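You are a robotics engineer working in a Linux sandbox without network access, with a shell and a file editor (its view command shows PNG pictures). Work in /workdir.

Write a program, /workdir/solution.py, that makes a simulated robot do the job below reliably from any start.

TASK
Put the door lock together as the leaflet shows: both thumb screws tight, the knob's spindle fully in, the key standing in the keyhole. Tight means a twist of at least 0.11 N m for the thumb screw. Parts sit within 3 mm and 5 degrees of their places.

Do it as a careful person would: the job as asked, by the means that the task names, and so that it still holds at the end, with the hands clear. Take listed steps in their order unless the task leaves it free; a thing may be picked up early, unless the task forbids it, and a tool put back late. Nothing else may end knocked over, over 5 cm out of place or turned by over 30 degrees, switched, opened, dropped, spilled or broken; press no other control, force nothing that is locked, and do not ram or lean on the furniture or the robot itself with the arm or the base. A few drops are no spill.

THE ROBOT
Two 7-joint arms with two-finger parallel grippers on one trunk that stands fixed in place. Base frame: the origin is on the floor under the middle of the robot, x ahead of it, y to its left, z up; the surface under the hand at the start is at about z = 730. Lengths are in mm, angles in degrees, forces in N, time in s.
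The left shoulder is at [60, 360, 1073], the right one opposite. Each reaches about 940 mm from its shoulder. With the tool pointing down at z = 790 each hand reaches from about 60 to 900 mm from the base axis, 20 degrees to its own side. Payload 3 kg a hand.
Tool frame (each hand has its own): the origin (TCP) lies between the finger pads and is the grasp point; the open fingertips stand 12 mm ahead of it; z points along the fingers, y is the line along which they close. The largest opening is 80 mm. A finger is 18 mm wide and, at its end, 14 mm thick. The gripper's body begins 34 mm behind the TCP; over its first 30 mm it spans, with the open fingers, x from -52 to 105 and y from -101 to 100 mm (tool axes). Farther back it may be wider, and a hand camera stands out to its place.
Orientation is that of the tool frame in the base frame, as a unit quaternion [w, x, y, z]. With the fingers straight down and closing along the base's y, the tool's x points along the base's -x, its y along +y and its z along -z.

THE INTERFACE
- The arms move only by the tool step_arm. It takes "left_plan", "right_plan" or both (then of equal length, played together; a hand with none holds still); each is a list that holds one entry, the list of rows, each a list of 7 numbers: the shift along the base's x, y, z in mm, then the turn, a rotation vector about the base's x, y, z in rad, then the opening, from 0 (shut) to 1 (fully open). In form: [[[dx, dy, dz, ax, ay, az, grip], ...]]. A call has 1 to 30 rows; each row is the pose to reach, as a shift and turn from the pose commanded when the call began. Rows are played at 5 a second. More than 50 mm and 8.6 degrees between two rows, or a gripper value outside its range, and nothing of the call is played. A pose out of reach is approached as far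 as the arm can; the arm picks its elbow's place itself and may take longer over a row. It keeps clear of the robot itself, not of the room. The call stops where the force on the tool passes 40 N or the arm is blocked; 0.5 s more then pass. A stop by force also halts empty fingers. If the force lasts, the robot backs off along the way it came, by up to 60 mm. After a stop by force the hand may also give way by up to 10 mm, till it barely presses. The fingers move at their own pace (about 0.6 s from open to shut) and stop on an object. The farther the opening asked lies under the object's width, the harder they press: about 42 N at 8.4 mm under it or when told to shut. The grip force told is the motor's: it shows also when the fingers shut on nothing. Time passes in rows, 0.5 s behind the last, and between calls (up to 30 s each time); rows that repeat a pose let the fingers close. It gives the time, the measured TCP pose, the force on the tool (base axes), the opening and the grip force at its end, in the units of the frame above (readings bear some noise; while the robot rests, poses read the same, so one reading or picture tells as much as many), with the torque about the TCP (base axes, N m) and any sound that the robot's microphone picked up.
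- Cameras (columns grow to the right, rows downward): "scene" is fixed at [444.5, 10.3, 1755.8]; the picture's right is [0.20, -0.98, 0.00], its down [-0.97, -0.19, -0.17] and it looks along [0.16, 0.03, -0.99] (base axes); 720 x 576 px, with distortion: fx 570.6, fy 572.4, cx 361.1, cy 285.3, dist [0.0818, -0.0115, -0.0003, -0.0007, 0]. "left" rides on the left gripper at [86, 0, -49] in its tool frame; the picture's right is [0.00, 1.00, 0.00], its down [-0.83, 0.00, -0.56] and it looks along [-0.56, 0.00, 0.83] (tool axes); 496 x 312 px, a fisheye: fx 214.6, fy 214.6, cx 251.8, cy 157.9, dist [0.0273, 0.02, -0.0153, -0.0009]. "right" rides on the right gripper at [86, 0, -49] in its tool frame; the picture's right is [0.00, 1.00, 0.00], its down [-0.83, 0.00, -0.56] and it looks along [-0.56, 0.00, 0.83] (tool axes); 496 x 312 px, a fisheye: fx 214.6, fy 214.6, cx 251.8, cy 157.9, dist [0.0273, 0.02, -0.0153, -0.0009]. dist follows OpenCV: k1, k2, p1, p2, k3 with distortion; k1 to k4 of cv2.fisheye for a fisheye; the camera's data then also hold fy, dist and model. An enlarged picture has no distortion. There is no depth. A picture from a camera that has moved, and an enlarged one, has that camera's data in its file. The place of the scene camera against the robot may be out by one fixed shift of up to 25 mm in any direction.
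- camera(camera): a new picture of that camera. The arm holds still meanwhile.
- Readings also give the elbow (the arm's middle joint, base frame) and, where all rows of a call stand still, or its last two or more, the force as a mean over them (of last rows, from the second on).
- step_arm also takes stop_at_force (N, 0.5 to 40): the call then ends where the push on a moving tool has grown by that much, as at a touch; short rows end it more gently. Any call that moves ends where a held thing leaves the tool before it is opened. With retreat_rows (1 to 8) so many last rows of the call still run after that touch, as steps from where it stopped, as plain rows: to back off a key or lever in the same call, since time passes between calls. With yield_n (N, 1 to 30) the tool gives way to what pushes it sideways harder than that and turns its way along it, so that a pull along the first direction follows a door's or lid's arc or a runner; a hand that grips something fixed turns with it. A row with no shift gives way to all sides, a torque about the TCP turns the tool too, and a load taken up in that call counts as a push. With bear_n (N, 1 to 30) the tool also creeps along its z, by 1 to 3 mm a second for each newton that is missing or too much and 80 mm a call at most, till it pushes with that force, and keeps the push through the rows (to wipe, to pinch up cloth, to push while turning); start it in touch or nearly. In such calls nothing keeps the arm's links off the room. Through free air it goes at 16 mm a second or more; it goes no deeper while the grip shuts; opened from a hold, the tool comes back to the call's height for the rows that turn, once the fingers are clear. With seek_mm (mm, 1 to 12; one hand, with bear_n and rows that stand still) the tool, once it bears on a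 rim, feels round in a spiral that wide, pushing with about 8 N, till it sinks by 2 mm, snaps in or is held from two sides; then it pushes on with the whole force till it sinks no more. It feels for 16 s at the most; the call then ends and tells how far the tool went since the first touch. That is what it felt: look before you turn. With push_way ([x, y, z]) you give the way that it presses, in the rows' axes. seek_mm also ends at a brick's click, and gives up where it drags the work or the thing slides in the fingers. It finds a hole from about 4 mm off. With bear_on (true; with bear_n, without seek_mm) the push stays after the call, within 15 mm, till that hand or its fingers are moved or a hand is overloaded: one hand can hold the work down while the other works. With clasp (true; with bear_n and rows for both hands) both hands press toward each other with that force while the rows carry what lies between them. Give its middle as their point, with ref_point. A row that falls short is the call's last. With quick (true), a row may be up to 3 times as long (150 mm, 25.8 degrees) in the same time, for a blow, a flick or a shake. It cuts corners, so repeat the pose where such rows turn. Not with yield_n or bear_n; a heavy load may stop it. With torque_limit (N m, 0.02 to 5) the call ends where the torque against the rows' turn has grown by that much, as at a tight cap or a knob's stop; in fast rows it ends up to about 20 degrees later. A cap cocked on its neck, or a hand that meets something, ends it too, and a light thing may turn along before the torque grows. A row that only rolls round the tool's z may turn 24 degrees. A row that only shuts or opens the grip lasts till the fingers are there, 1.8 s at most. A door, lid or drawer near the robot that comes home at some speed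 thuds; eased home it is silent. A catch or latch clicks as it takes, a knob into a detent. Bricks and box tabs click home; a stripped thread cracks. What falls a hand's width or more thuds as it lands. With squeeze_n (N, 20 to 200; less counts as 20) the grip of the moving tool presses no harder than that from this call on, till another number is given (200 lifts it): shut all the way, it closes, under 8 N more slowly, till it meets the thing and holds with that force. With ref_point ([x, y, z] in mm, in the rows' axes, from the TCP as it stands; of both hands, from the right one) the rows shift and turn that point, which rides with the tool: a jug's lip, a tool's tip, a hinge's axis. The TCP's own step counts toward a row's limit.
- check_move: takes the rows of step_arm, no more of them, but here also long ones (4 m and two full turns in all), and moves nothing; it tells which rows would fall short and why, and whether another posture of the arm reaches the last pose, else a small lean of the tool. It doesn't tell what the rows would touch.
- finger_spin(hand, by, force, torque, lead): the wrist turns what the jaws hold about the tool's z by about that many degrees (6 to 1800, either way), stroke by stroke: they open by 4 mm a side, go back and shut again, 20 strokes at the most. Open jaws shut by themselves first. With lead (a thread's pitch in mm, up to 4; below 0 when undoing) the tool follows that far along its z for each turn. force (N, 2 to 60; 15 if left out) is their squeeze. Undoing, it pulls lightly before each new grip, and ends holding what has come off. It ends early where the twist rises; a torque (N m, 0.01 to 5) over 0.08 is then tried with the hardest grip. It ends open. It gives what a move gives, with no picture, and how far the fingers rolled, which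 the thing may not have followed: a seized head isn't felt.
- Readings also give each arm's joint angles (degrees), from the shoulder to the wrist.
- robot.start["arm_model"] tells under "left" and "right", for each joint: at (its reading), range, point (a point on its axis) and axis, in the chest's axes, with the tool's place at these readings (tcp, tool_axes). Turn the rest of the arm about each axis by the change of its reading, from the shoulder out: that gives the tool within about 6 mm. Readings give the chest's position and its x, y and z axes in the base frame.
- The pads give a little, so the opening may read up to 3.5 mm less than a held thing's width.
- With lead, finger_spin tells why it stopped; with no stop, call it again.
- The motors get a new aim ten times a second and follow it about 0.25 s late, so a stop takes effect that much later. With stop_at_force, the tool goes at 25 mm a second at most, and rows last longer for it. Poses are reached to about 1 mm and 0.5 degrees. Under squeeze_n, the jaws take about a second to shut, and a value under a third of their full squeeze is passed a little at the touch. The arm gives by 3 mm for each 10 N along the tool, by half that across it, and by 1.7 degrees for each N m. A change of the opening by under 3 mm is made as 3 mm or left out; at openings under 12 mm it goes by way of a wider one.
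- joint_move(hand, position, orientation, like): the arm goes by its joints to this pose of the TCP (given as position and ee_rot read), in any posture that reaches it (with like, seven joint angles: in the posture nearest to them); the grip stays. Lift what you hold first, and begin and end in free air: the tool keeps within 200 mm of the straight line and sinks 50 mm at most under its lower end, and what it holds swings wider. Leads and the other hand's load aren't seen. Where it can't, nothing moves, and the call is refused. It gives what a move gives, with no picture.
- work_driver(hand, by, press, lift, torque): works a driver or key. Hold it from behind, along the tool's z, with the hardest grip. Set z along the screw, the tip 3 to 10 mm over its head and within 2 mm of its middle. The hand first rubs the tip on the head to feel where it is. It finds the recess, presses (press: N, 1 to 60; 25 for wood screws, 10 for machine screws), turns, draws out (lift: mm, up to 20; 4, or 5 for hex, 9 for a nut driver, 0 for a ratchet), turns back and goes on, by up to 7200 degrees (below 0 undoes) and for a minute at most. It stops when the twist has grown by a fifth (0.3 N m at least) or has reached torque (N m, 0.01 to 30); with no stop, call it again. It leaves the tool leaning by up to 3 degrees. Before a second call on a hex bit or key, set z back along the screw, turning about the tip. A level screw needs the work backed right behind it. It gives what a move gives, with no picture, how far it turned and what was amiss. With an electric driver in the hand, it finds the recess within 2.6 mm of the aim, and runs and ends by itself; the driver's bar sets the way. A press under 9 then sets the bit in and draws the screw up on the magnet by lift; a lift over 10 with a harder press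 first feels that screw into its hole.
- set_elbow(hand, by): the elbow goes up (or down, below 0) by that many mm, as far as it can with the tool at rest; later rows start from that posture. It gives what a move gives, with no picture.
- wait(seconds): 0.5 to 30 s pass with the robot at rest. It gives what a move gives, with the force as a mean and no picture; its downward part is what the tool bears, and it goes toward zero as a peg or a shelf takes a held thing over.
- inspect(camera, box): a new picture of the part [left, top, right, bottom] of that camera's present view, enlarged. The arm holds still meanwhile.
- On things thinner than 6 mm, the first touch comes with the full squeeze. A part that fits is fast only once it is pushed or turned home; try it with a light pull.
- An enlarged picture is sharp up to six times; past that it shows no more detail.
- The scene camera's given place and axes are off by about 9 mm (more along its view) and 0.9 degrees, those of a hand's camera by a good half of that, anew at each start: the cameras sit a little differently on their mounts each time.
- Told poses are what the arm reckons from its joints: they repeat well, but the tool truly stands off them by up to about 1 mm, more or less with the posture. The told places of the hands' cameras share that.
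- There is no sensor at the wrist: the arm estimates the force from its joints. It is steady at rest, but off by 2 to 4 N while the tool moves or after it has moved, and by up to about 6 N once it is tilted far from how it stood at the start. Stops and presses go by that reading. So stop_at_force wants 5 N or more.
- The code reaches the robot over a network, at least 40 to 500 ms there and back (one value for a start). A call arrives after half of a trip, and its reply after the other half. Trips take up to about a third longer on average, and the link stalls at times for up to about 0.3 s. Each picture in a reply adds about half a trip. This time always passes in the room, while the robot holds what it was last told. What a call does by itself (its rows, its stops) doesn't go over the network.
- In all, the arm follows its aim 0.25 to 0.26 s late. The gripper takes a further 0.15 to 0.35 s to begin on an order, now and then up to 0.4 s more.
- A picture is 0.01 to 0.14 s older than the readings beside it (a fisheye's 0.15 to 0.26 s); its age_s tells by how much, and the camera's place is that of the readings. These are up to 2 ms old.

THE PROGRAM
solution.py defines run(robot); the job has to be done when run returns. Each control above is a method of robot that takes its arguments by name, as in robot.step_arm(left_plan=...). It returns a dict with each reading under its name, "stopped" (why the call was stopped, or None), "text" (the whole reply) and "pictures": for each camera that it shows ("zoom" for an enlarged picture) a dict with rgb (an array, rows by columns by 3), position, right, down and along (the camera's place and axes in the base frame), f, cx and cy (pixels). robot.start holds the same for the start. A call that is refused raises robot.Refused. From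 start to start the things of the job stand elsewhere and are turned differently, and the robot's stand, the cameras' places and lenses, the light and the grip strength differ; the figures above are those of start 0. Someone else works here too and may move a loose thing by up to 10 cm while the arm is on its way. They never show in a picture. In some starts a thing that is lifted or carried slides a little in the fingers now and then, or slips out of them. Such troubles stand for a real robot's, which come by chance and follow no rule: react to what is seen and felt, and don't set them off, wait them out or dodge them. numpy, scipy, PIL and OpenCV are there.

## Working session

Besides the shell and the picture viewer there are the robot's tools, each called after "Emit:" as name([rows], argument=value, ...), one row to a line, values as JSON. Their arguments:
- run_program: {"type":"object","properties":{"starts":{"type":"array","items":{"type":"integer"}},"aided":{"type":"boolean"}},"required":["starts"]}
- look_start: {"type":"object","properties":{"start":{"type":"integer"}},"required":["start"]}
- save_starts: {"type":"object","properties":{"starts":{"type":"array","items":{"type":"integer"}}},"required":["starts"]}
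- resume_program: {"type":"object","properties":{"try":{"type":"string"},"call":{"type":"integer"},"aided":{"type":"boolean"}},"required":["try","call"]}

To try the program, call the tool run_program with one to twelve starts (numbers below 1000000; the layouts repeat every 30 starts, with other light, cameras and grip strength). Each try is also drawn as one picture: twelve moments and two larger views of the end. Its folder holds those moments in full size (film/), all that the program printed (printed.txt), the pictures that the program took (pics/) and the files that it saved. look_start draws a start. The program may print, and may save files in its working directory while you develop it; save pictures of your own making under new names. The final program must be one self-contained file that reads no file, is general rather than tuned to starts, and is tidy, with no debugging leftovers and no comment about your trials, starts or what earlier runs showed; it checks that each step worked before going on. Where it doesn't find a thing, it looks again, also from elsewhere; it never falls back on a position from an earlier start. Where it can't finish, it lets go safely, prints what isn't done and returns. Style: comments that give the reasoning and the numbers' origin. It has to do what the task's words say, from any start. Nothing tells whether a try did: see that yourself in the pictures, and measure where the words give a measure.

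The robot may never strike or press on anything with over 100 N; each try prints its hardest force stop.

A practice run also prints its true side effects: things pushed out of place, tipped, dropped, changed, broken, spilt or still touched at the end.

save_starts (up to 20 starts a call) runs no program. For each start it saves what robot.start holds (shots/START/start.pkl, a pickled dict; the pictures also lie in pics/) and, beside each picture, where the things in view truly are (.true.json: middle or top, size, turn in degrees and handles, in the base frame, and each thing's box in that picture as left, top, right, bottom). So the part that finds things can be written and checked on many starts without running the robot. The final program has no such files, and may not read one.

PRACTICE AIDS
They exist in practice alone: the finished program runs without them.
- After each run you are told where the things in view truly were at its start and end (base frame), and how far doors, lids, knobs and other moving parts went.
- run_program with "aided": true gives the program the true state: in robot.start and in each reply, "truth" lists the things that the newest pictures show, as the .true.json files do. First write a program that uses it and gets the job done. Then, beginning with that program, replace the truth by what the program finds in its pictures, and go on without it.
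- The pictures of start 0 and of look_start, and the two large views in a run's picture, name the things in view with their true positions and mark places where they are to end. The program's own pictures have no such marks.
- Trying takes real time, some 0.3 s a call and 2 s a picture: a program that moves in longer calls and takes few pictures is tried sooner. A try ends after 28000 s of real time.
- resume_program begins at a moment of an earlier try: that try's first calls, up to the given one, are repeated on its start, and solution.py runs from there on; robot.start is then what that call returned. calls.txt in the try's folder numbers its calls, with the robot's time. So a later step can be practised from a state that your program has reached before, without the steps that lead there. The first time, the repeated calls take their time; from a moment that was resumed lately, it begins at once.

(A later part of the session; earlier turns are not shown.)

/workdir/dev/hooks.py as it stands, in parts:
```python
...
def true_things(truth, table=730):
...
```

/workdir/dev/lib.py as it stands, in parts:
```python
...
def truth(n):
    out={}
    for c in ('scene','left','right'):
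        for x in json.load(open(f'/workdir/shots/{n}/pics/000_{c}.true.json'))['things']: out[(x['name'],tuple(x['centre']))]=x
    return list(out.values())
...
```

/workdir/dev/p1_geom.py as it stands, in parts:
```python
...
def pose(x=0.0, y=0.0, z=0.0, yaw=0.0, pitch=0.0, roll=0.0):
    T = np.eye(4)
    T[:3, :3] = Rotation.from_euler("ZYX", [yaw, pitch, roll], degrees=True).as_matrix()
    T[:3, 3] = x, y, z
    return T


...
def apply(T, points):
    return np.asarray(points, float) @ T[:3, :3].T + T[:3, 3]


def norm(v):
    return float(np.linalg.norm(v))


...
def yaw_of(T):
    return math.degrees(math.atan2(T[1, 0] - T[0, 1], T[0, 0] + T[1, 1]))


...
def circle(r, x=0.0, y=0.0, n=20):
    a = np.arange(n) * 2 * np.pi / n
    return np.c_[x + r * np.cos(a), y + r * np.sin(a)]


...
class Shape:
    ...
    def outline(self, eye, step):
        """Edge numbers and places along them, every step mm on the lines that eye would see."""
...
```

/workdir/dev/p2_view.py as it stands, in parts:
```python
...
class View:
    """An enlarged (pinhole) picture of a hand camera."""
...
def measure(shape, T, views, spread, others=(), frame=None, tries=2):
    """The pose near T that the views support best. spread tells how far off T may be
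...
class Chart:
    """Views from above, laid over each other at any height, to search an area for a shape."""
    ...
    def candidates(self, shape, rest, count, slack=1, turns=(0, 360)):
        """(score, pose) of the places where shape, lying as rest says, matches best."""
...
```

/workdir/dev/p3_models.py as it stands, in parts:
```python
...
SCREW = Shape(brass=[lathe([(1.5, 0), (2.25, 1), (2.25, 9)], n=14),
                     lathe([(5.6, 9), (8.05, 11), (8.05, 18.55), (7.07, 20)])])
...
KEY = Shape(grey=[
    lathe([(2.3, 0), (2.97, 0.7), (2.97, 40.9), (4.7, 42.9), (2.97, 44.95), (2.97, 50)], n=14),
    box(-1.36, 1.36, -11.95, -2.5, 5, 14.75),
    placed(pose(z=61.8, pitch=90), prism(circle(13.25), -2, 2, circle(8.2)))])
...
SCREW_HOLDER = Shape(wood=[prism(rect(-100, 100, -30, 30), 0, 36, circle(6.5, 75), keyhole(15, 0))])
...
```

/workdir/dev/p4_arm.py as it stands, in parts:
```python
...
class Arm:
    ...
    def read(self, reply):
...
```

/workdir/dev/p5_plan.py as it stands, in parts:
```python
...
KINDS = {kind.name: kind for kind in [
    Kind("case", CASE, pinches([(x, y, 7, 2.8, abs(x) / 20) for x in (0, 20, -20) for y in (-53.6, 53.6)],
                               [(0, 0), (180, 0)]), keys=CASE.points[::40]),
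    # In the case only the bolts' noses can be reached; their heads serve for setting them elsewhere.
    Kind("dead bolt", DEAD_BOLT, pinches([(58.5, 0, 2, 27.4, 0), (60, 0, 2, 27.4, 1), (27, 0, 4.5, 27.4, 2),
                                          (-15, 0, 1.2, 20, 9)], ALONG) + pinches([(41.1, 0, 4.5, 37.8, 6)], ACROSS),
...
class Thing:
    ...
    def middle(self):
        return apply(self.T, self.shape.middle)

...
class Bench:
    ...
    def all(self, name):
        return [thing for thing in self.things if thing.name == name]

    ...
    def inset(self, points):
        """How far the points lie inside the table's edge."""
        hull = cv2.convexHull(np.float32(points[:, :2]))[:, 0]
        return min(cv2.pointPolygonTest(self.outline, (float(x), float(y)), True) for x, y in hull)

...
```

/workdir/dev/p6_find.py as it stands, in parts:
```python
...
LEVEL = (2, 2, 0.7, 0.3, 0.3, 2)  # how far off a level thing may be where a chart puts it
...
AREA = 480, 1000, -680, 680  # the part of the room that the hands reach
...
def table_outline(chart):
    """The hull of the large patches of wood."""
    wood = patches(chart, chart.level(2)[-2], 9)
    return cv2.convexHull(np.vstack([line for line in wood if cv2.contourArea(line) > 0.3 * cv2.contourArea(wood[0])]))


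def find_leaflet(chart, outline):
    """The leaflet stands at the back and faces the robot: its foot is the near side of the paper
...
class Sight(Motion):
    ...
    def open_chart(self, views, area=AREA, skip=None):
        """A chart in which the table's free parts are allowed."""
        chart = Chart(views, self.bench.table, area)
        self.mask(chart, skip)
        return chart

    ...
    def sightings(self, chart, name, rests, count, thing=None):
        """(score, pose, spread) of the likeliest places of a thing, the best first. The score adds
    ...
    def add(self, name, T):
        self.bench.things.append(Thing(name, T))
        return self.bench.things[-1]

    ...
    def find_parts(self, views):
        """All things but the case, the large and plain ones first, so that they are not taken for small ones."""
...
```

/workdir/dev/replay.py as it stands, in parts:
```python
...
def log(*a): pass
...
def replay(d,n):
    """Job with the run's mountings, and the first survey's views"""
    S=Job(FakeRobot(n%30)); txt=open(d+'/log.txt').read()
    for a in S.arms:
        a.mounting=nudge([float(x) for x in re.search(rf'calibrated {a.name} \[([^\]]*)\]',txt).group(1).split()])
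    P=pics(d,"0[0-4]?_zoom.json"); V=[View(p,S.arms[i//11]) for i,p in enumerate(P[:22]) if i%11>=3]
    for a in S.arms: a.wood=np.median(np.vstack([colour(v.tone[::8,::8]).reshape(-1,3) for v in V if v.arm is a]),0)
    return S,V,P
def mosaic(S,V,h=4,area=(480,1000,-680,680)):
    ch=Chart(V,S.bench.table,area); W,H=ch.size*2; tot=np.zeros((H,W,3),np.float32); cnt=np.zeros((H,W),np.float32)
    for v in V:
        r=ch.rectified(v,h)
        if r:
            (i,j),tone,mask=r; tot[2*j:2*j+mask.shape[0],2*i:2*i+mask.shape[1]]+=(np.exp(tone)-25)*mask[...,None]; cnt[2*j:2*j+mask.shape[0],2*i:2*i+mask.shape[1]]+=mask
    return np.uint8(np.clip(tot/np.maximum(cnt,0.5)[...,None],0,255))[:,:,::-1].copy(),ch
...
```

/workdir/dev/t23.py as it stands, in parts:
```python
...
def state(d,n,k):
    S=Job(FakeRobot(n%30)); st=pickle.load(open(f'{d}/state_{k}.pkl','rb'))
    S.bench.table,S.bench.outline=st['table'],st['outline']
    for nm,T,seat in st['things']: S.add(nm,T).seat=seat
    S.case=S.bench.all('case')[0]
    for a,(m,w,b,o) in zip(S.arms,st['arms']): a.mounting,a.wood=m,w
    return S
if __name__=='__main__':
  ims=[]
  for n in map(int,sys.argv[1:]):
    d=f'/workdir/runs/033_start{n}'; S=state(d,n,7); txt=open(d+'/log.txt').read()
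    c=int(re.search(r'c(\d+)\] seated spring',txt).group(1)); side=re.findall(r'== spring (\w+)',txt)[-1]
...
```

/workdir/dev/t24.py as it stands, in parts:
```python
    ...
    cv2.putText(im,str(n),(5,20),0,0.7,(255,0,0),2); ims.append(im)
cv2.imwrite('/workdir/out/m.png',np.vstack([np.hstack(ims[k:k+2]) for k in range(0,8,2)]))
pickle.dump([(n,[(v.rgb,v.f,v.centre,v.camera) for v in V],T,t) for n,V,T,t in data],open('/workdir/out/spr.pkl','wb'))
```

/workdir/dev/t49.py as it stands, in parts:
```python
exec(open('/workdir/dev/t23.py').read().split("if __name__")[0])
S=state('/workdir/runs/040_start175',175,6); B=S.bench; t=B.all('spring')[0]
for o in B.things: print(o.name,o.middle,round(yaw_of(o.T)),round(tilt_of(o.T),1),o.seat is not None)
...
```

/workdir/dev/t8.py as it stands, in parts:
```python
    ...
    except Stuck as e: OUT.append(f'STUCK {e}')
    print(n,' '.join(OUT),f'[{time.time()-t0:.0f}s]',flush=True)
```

```bash
cd /workdir; grep -v '  fit' runs/040_start175/log.txt | head -12 | cut -c1-900; cat > dev/t50.py <<'E'
exec(open('/workdir/dev/t23.py').read().split("if __name__")[0])
d='/workdir/runs/040_start175'
S,V,P=replay(d,175); S0=state(d,175,0); S.bench.table=S0.bench.table; S.bench.outline=S0.bench.outline
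im,ch=mosaic(S,V,36); 
cv2.polylines(im,[np.int32(S.bench.outline[:,0]-ch.origin)],True,(0,255,0))
cv2.imwrite('/workdir/out/m.png',cv2.rotate(cv2.flip(im,1),cv2.ROTATE_90_CLOCKWISE)[:, :] )
txt=open(d+'/log.txt').read()
x,y,z,yaw=[float(v) for m in [re.findall(r'calibrated \w+ \[[^\]]*\] \[([^\]]*)\] (\S+)',txt)[-1]] for v in m[0].split()+[m[1]]]
S.add('leaflet',S0.bench.all('leaflet')[0].T); S.case=S.add('case',pose(x,y,z,yaw)); S.add('cover',S0.bench.all('cover')[0].T)
chart=S.open_chart(V)
for m,T in chart.candidates(SCREW_HOLDER,pose(),8): print(round(m,3),T[:3,3],round(yaw_of(T)), round(measure(SCREW_HOLDER,T,V,LEVEL).support,2))
for m,T in chart.candidates(SCREW,pose(z=27),8,1,(0,1)): print('screw',round(m,3),T[:3,3],round(measure(SCREW,T,V,LEVEL).support,2))
for m,T in chart.candidates(KEY,pose(z=6),4): print('key',round(m,3),T[:3,3],round(measure(KEY,T,V,LEVEL).support,2))
E
OMP_NUM_THREADS=1 python3 dev/t50.py
```

```text
[67s c45] calibrated right [ 3.41  3.27  8.41 -0.56 -0.11 -0.22] [680.35 146.65 730.32] -84.3 True
[87s c53] calibrated left [ 2.03  2.44  4.43  0.14 -0.02  0.05] [678.33 147.92 729.77] -84.7 True
[122s c69] found [('leaflet', [1043.0, 337.0, 862.0], -4), ('case', [678.0, 148.0, 742.0], -85), ('cover', [750.0, -155.0, 747.0], -98), ('screw holder', [885.0, 280.0, 748.0], -94), ('thumb screw', [895.0, 354.0, 767.0], -94), ('thumb screw', [890.0, 309.0, 767.0], -94), ('key', [884.0, 265.0, 774.0], -94), ('lever holder', [833.0, 416.0, 739.0], -100), ('lever', [838.0, 471.0, 751.0], -10), ('lever', [828.0, 416.0, 751.0], -10), ('lever', [819.0, 362.0, 750.0], -10), ('knob', [845.0, 88.0, 766.0], 0), ('dead bolt', [727.0, 327.0, 737.0], -94), ('latch bolt', [771.0, 136.0, 736.0], -89), ('follower', [576.0, 38.0, 738.0], 154), ('spring', [850.0, 270.0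, 737.0], -143), ('cover holder', [756.0, -71.0, 738.0], -86)]
[122s c69] workplace [624. 120.] -60 []
[122s c69] == case left cost 0.0 at [678. 148. 742.] tilt 0 grasp [ -0.  -53.6  19. ] [ 0. -0.  0.  0.] 11.8 0 wind 17
[139s c87]   held [0. 0. 0. 0. 0. 0.] None
[139s c87] set_down case [624. 120. 730.] tilt 0
[142s c92]   held [0. 0. 0. 0. 0. 0.] None
[150s c100] ## checkpoint 0 call 100
[150s c100] == dead bolt left cost 2.5 at [727. 327. 737.] tilt 0 grasp [60.  0. 14.] [ 0. -0.  0.  0.] 36.4 0 wind 16
[164s c113] insert dead bolt
[168s c118]   held [ 28.66 -13.5   42.88  -0.09  -0.26  -0.04] None
0.597 [878.   208.   730.04] -93 0.12
0.582 [882.   250.   730.04] -93 0.13
0.58 [884.   280.   730.04] 85 0.14
0.568 [872.    90.   730.04] -94 0.14
0.563 [886.   328.   730.04] 87 0.15
0.559 [888.   368.   730.04] -93 0.15
0.558 [876.   170.   730.04] -93 0.19
0.557 [ 632.   -134.    730.04] -89 0.36
screw 0.726 [ 632.   -104.    757.04] 0.86
screw 0.601 [630.   -56.   757.04] 0.22
screw 0.503 [848.   460.   757.04] 0.3
screw 0.464 [838.   410.   757.04] 0.24
screw 0.437 [786.   370.   757.04] 0.2
screw 0.43 [796.   420.   757.04] 0.25
screw 0.403 [762.    98.   757.04] 0.22
screw 0.399 [806.   470.   757.04] 0.21
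key 0.624 [756.   122.   736.04] 0.15
key 0.607 [756.   144.   736.04] 0.13
key 0.587 [ 632.   -148.    736.04] 0.58
key 0.585 [756.   160.   736.04] 0.17
```

View /workdir/out/m.png

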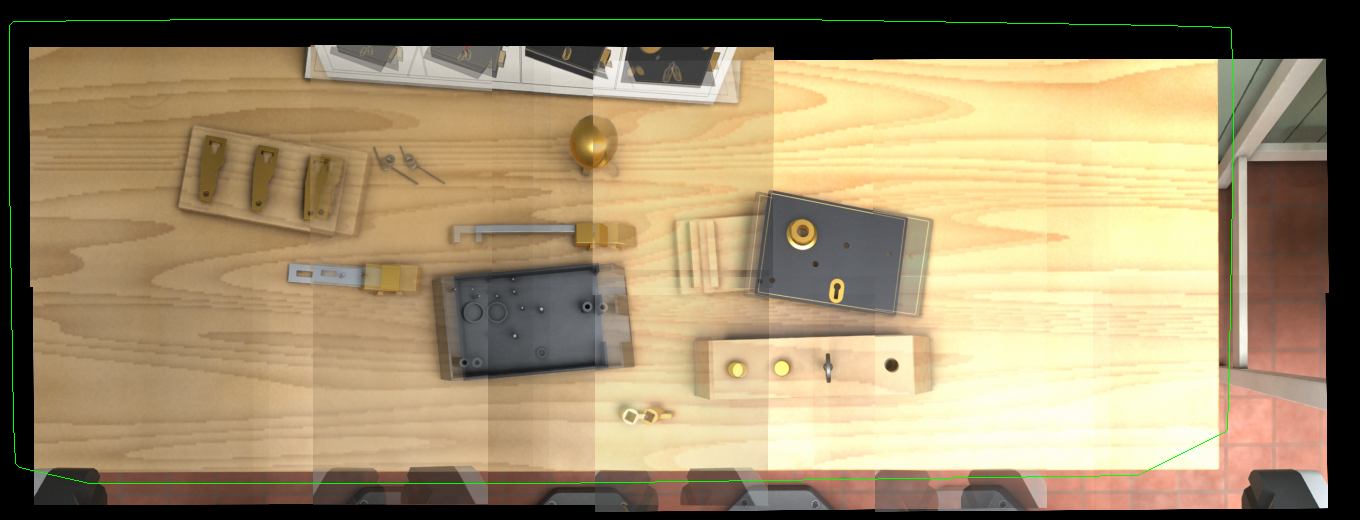

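```bash
cd /workdir; grep -l 'calibrated left' runs/*/log.txt | xargs -n1 dirname | xargs -n1 basename | tr '\n' ' '; cat > dev/t51.py <<'E'
# survey dataset: views + calibrated mountings + case pose
exec(open('/workdir/dev/t23.py').read().split("if __name__")[0])
def dataset():
    out=[]
    for f in sorted(glob.glob('/workdir/runs/*/log.txt')):
        d=os.path.dirname(f); txt=open(f).read()
        if len(re.findall(r'calibrated \w+ \[[^\]]*\] \[([^\]]*)\] (\S+)',txt))==2 and '] found [' in txt and int(os.path.basename(d)[:3])>=27: out.append(d)
    return out
def prepared(d):
    n=int(d.split('start')[1]); S,V,P=replay(d,n); txt=open(d+'/log.txt').read()
    ms=re.findall(r'calibrated \w+ \[[^\]]*\] \[([^\]]*)\] (\S+)',txt)
    x,y,z,yaw=[float(v) for v in ms[-1][0].split()+[ms[-1][1]]]
    S.bench.table=float(np.mean([float(m[0].split()[2]) for m in ms]))
    chart=Chart(V,S.bench.table,AREA); S.bench.outline=table_outline(chart); S.add('leaflet',find_leaflet(chart,S.bench.outline))
    S.case=S.add('case',pose(x,y,z,yaw))
    return S,V,n,true_things(truth(n%30))
if __name__=='__main__':
    for d in dataset():
        S,V,P=replay(d,int(d.split('start')[1]))
        print(os.path.basename(d),[ (round(float(np.mean([(v.rgb[...,0]>=253).mean() for v in V if v.arm is a])),2), int(np.mean([v.rgb.mean() for v in V if v.arm is a]))) for a in S.arms],flush=True)
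E
OMP_NUM_THREADS=1 python3 dev/t51.py | paste - - 
```

```text
017_start0 023_start31 023_start32 023_start33 023_start38 024_start31 024_start32 024_start34 024_start35 024_start36 024_start37 024_start39 024_start40 024_start41 024_start45 024_start46 024_start49 025_start61 025_start63 025_start67 025_start69 025_start70 025_start72 025_start74 025_start77 026_start62 026_start65 026_start68 027_start100 027_start101 027_start105 027_start106 027_start109 027_start114 027_start117 027_start99 030_start121 030_start123 030_start127 030_start129 030_start135 030_start144 030_start145 030_start147 033_start131 033_start132 033_start133 033_start134 033_start137 033_start138 033_start140 033_start141 035_start120 035_start142 035_start143 035_start146 035_start148 035_start149 035_start160 035_start168 036_start121 036_start123 036_start127 036_start129 038_start121 038_start123 038_start127 038_start132 039_start151 039_start154 039_start157 039_start166 040_start171 040_start175 040_start178 040_start184 030_start121 [(0.0, 128), (0.0, 124)]	030_start123 [(0.0, 143), (0.0, 139)]
030_start127 [(0.0, 119), (0.0, 121)]	030_start129 [(0.0, 117), (0.05, 136)]
030_start135 [(0.0, 127), (0.0, 132)]	030_start144 [(0.0, 131), (0.0, 136)]
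030_start145 [(0.0, 126), (0.0, 123)]	030_start147 [(0.0, 128), (0.0, 126)]
033_start131 [(0.0, 123), (0.0, 121)]	033_start132 [(0.0, 135), (0.04, 142)]
033_start133 [(0.0, 110), (0.0, 113)]	033_start134 [(0.0, 137), (0.0, 129)]
033_start137 [(0.0, 134), (0.0, 128)]	033_start138 [(0.08, 147), (0.02, 150)]
033_start140 [(0.0, 123), (0.0, 126)]	033_start141 [(0.03, 143), (0.25, 160)]
035_start120 [(0.0, 128), (0.0, 136)]	035_start142 [(0.0, 133), (0.02, 145)]
035_start143 [(0.0, 126), (0.0, 120)]	035_start146 [(0.0, 138), (0.0, 133)]
035_start148 [(0.01, 129), (0.0, 144)]	035_start149 [(0.02, 145), (0.0, 127)]
035_start160 [(0.0, 127), (0.0, 125)]	035_start168 [(0.0, 124), (0.0, 123)]
036_start121 [(0.0, 128), (0.0, 124)]	036_start123 [(0.0, 143), (0.0, 139)]
036_start127 [(0.0, 119), (0.0, 121)]	036_start129 [(0.0, 117), (0.05, 136)]
038_start121 [(0.0, 128), (0.0, 124)]	038_start123 [(0.0, 143), (0.0, 139)]
038_start127 [(0.0, 119), (0.0, 121)]	038_start132 [(0.0, 135), (0.04, 142)]
039_start151 [(0.01, 136), (0.0, 123)]	039_start154 [(0.0, 126), (0.0, 125)]
039_start157 [(0.0, 127), (0.0, 135)]	039_start166 [(0.0, 136), (0.0, 134)]
040_start171 [(0.0, 141), (0.0, 117)]	040_start175 [(0.0, 135), (0.62, 192)]
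040_start178 [(0.02, 133), (0.01, 139)]	040_start184 [(0.06, 149), (0.01, 150)]
```

Emit:
save_starts(starts=[175,141,1000,1001,1002,1003,1004,1005,1006,1007,1008,1009,1010,1011,1012,1013,1014,1015,1016,1017])

```text
shots/175: start.pkl, pics/000_scene.true.json, pics/000_right.true.json, pics/000_left.true.json
shots/141: start.pkl, pics/000_scene.true.json, pics/000_right.true.json, pics/000_left.true.json
shots/1000: start.pkl, pics/000_scene.true.json, pics/000_right.true.json, pics/000_left.true.json
shots/1001: start.pkl, pics/000_scene.true.json, pics/000_right.true.json, pics/000_left.true.json
shots/1002: start.pkl, pics/000_scene.true.json, pics/000_right.true.json, pics/000_left.true.json
shots/1003: start.pkl, pics/000_scene.true.json, pics/000_right.true.json, pics/000_left.true.json
shots/1004: start.pkl, pics/000_scene.true.json, pics/000_right.true.json, pics/000_left.true.json
shots/1005: start.pkl, pics/000_scene.true.json, pics/000_right.true.json, pics/000_left.true.json
shots/1006: start.pkl, pics/000_scene.true.json, pics/000_right.true.json, pics/000_left.true.json
shots/1007: start.pkl, pics/000_scene.true.json, pics/000_right.true.json, pics/000_left.true.json
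shots/1008: start.pkl, pics/000_scene.true.json, pics/000_right.true.json, pics/000_left.true.json
shots/1009: start.pkl, pics/000_scene.true.json, pics/000_right.true.json, pics/000_left.true.json
shots/1010: start.pkl, pics/000_scene.true.json, pics/000_right.true.json, pics/000_left.true.json
shots/1011: start.pkl, pics/000_scene.true.json, pics/000_right.true.json, pics/000_left.true.json
shots/1012: start.pkl, pics/000_scene.true.json, pics/000_right.true.json, pics/000_left.true.json
shots/1013: start.pkl, pics/000_scene.true.json, pics/000_right.true.json, pics/000_left.true.json
shots/1014: start.pkl, pics/000_scene.true.json, pics/000_right.true.json, pics/000_left.true.json
shots/1015: start.pkl, pics/000_scene.true.json, pics/000_right.true.json, pics/000_left.true.json
shots/1016: start.pkl, pics/000_scene.true.json, pics/000_right.true.json, pics/000_left.true.json
shots/1017: start.pkl, pics/000_scene.true.json, pics/000_right.true.json, pics/000_left.true.json
```

```bash
cd /workdir; cat > dev/t52.py <<'E'
import cv2,numpy as np,glob,sys,os
rows=[]
for d in glob.glob('/workdir/shots/*'):
    n=int(os.path.basename(d)); r=[n]
    for c in ('left','right'):
        im=cv2.imread(f'{d}/pics/000_{c}.png'); g=cv2.cvtColor(im,cv2.COLOR_BGR2GRAY).astype(np.float32)
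        noise=np.median(np.abs(g-cv2.medianBlur(g,3))[g>30]+0.0); 
        w=im[20:110,100:400].reshape(-1,3)
        r+=[int(np.median(w[:,2])),int(np.median(w[:,1])),int(np.median(w[:,0])),round(float((im[...,2]>=253).mean()),2)]
    rows.append(r)
rows.sort(key=lambda r:max(r[1]+r[2],r[5]+r[6]))
for r in rows[-8:]: print('bright',r)
rows.sort(key=lambda r:min(r[1]+r[2],r[5]+r[6]))
for r in rows[:5]: print('dark',r)
print(len(rows))
ims=[np.hstack([cv2.imread(f'/workdir/shots/{n}/pics/000_{c}.png') for c in ('left','right')]) for n in (175,25,141,21)]
cv2.imwrite('/workdir/out/m.png',np.vstack([np.hstack(ims[:2]),np.hstack(ims[2:])]))
E
python3 dev/t52.py
```

```text
bright [18, 179, 121, 94, 0.04, 213, 170, 123, 0.0]
bright [26, 149, 104, 88, 0.0, 209, 179, 134, 0.0]
bright [1014, 197, 167, 125, 0.0, 213, 176, 127, 0.0]
bright [1004, 221, 171, 114, 0.05, 165, 114, 90, 0.0]
bright [20, 155, 101, 79, 0.06, 220, 175, 126, 0.06]
bright [2, 173, 114, 87, 0.0, 223, 175, 115, 0.04]
bright [175, 179, 150, 110, 0.0, 236, 167, 144, 0.28]
bright [25, 180, 117, 94, 0.11, 235, 200, 150, 0.0]
dark [12, 118, 73, 56, 0.0, 148, 94, 73, 0.02]
dark [21, 120, 71, 51, 0.0, 175, 120, 91, 0.0]
dark [8, 122, 76, 56, 0.0, 187, 144, 92, 0.0]
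dark [1009, 132, 72, 52, 0.0, 181, 143, 97, 0.0]
dark [4, 128, 81, 66, 0.0, 158, 100, 79, 0.05]
50
```

View /workdir/out/m.png

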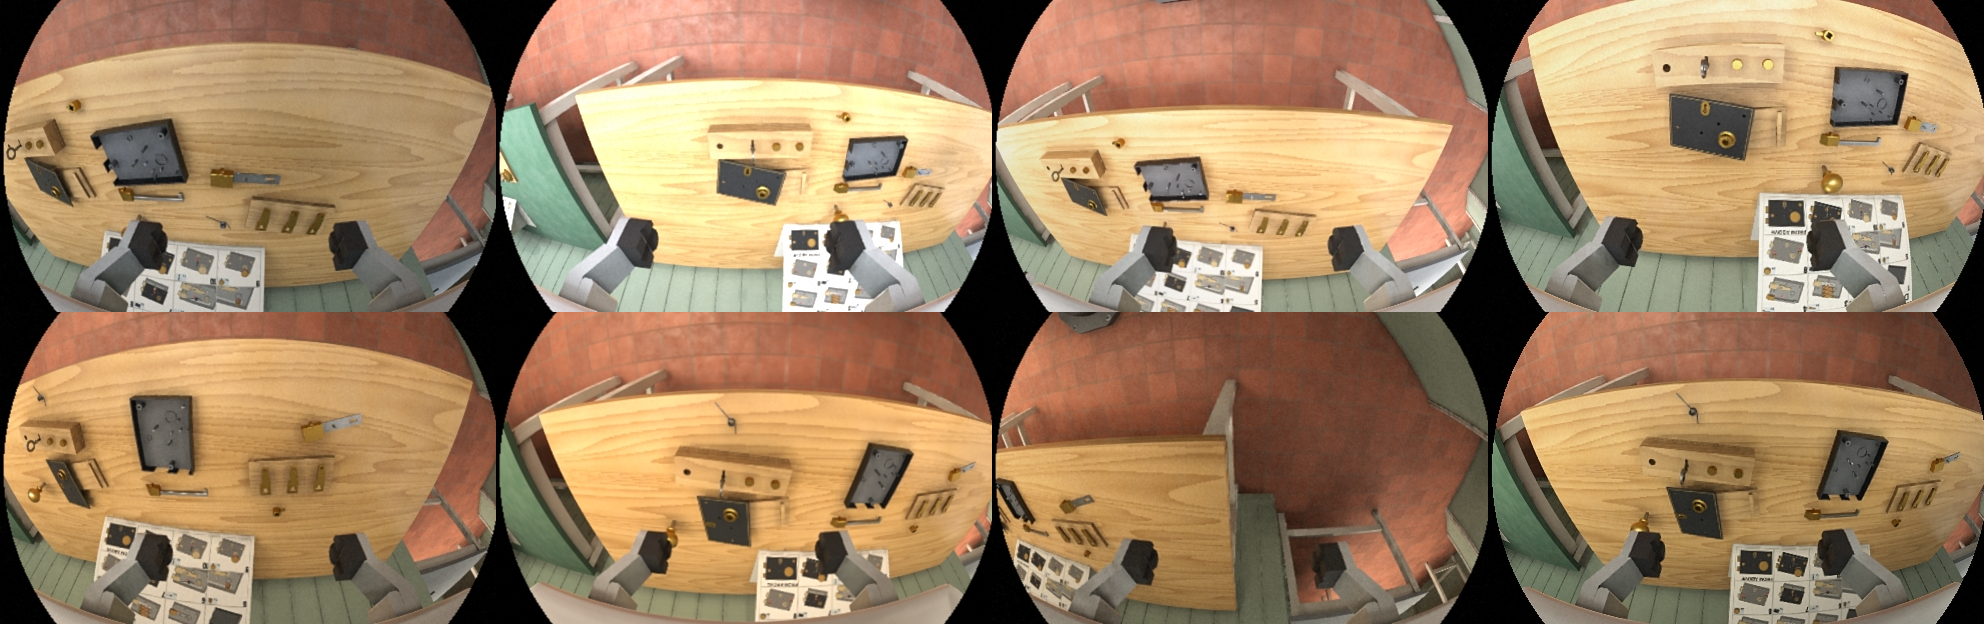

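```bash
cd /workdir; cat > dev/t53.py <<'E'
# first search on all recorded surveys, at several exposures: t53.py part gain...
exec(open('/workdir/dev/t51.py').read().split("if __name__")[0])
GAIN=[1.0]
_init=View.__init__
def init(s,p,arm):
    if GAIN[0]!=1: p=dict(p,rgb=np.uint8(np.clip(p['rgb']*GAIN[0],0,255)))
    _init(s,p,arm)
View.__init__=init
def distinct():
    seen={}
    for d in dataset(): seen.setdefault(d.split('start')[1],d)
    return list(seen.values())
def err(name,T,TT):
    c=[t for t in TT if t.name==name]
    return min(norm((apply(T,KINDS[name].shape.middle)-t.middle)[:2]) for t in c) if c else -1
def judge(S,V,TT):
    notes=[]
    def confirm(name,sightings,thing=None,sides=1):
        ok=[k for k,(s,T,_) in enumerate(sightings) if 0<=err(name,T,TT)<8]
        if not ok: notes.append(f'{name}:MISSED'); return None
        if ok[0]>0 or sightings[ok[0]][0]<0.8: notes.append(f'{name}:rank{ok[0]}/{sightings[ok[0]][0]:.2f}')
        return sightings[ok[0]][1]
    S.confirm=confirm; S.find_parts(V)
    for t in S.bench.things:
        e=err(t.name,t.T,TT)
        if e>(40 if t.name=='leaflet' else 7): notes.append(f'{t.name}:OFF{e:.0f}')
    ins=min(S.bench.inset(t.middle[None]) for t in TT if t.name!='leaflet')
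    if ins<5: notes.append(f'outline{ins:.0f}')
    return notes
if __name__=='__main__':
    part=int(sys.argv[1]); only=os.environ.get('ONLY','').split()
    for g in map(float,sys.argv[2:]):
        for d in [d for d in distinct() if not only or d.split('start')[1] in only][part::2]:
            GAIN[0]=1; S,V,P=replay(d,int(d.split('start')[1])); mean=np.mean([v.rgb.mean() for v in V])
            if mean>155 and g!=1: continue
            GAIN[0]=g; t0=time.time()
            try:
                S,V,n,TT=prepared(d); notes=judge(S,V,TT)
            except Exception as e: notes=['EXC '+repr(e)]
            print(g,n,n%30,' '.join(notes),f'[{time.time()-t0:.0f}s]',flush=True)
E
(OMP_NUM_THREADS=1 python3 dev/t53.py 0 1 1.55 > out/t53_0.txt 2>&1 &) ; OMP_NUM_THREADS=1 timeout 570 python3 dev/t53.py 1 1 1.55 > out/t53_1.txt 2>&1; sort -n -k1,1 -k3,3 out/t53_?.txt | sed 's/ \[.*//' | paste - - | cut -c1-250; tail -n1 out/t53_0.txt
```

```text
                                                  ^	                                                  ^
    exec(open('/workdir/dev/t23.py').read().split("	    exec(open('/workdir/dev/t23.py').read().split("
    exec(open('/workdir/dev/t51.py').read().split("if __name__")[0])	    exec(open('/workdir/dev/t51.py').read().split("if __name__")[0])
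    ~~~~^^^^^^^^^^^^^^^^^^^^^^^^^^^^^^^^^^^^^^^^^^^^^^^^^^^^^^^^^^^^	    ~~~~^^^^^^^^^^^^^^^^^^^^^^^^^^^^^^^^^^^^^^^^^^^^^^^^^^^^^^^^^^^^
  File "/workdir/dev/t53.py", line 2, in <module>	  File "/workdir/dev/t53.py", line 2, in <module>
  File "<string>", line 2	  File "<string>", line 2
SyntaxError: unterminated string literal (detected at line 2)	SyntaxError: unterminated string literal (detected at line 2)
Traceback (most recent call last):	Traceback (most recent call last):
SyntaxError: unterminated string literal (detected at line 2)
```

```bash
cd /workdir; sed -i '2s/.*/exec(open("\/workdir\/dev\/t51.py").read().split("\\nif __name__")[0])/' dev/t53.py; (OMP_NUM_THREADS=1 python3 dev/t53.py 0 1 1.55 > out/t53_0.txt 2>&1 &) ; OMP_NUM_THREADS=1 timeout 570 python3 dev/t53.py 1 1 1.55 > out/t53_1.txt 2>&1; sort -n -k1,1 -k3,3 out/t53_?.txt | sed 's/ \[.*//' | paste - - | cut -c1-250; tail -n1 out/t53_0.txt
```

```text
1.0 120 0 cover holder:OFF17	1.0 121 1 
1.0 151 1 	1.0 123 3 
1.0 154 4 	1.0 184 4 
1.0 127 7 	1.0 157 7 
1.0 129 9 	1.0 160 10 follower:rank1/0.90
1.0 131 11 	1.0 132 12 
1.0 133 13 	1.0 134 14 
1.0 135 15 	1.0 166 16 cover holder:OFF67
1.0 137 17 	1.0 138 18 
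1.0 168 18 	1.0 140 20 
1.0 141 21 	1.0 171 21 
1.0 142 22 	1.0 143 23 
1.0 144 24 	1.0 145 25 
1.0 175 25 follower:rank0/0.74 screw holder:OFF485 thumb screw:OFF491 thumb screw:OFF450 key:OFF484	1.0 146 26 
1.0 147 27 	1.0 148 28 
1.0 178 28 	1.0 149 29 
1.55 120 0 screw holder:OFF394 thumb screw:OFF412 thumb screw:OFF415 key:OFF384 cover holder:OFF34	1.55 121 1 
1.55 151 1 	1.55 123 3 
1.55 154 4 	1.55 184 4 spring:MISSED screw holder:OFF414 thumb screw:OFF406 thumb screw:OFF369 key:OFF415
1.55 127 7 	1.55 157 7 
1.55 129 9 knob:MISSED follower:MISSED spring:MISSED cover:OFF602 screw holder:OFF616 thumb screw:OFF549 thumb screw:OFF545 key:OFF631 lever holder:OFF267 lever:OFF202 lever:OFF215 lever:OFF240 cover holder:OFF278 outline-385	1.55 160 10 
1.55 131 11 outline4	1.55 132 12 
1.55 133 13 	1.55 134 14 cover holder:OFF73
1.55 135 15 	1.55 166 16 follower:rank0/0.78 cover holder:OFF40
1.55 137 17 follower:rank0/0.72	1.55 138 18 spring:MISSED outline-36
1.55 168 18 	1.55 140 20 
1.55 141 21 spring:MISSED outline-9	1.55 142 22 
1.55 143 23 	1.55 144 24 
1.55 145 25 	1.55 146 26 
1.55 147 27 	1.55 148 28 follower:MISSED spring:MISSED screw holder:OFF347 thumb screw:OFF254 thumb screw:OFF276 key:OFF369 outline-15
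1.55 149 29 	
1.55 157 7  [15s]
```

```bash
cd /workdir; cat > dev/t54.py <<'E'
exec(open("/workdir/dev/t53.py").read().split("\nif __name__")[0])
R=[]
for d in distinct():
    S,V,P=replay(d,int(d.split('start')[1]))
    for a in S.arms:
        px=np.vstack([v.rgb[::6,::6].reshape(-1,3) for v in V if v.arm is a]); R.append([int(d.split('start')[1]),*a.wood,*(px>=250).mean(0)])
R=np.array(R); gb=R[:,1]-R[:,2]; ok=R[:,4]<0.2
print('warm',np.percentile(R[ok,1],[0,10,50,90,100]),'red',np.percentile(R[ok,2],[0,10,50,90,100]),'gb',np.percentile(gb[ok],[0,10,50,90,100]), np.corrcoef(gb[ok],R[ok,2])[0,1], np.polyfit(gb[ok],R[ok,2],1))
print(R[R[:,4]>0.05])
E
OMP_NUM_THREADS=1 python3 dev/t54.py; python3 - <<'E'
import cv2,numpy as np,glob
# finger shank brightness in start pictures as a measure of gain
v=[]
for d in glob.glob('/workdir/shots/*'):
    for c in ('left','right'):
        im=cv2.imread(f'{d}/pics/000_{c}.png'); m=np.zeros(im.shape[:2],np.uint8); cv2.circle(m,(248,156),225,1,-1)
        v.append((int(im[m>0].mean()),d.split('/')[-1]+c[0]))
v.sort(); print(v[:6],v[50],v[-10:])
E
```

```text
warm [0.39 0.49 0.56 0.63 0.7 ] red [0.11 0.17 0.21 0.25 0.29] gb [0.28 0.31 0.34 0.38 0.41] 0.6815535288722419 [ 0.74 -0.05]
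[[129.     0.66   0.29   4.62   0.07   0.     0.  ]
 [138.     0.65   0.26   4.68   0.11   0.     0.  ]
 [141.     0.65   0.25   4.76   0.29   0.01   0.  ]
 [175.     0.35   0.06   5.15   0.67   0.24   0.01]
 [184.     0.61   0.23   4.71   0.07   0.     0.  ]]
[(96, '21l'), (105, '10r'), (106, '4l'), (107, '1011l'), (107, '1016l'), (107, '12l')] (129, '1015l') [(144, '1000l'), (145, '1010r'), (147, '22l'), (148, '17l'), (150, '22r'), (152, '14r'), (155, '6l'), (158, '25r'), (162, '25l'), (180, '175r')]
```

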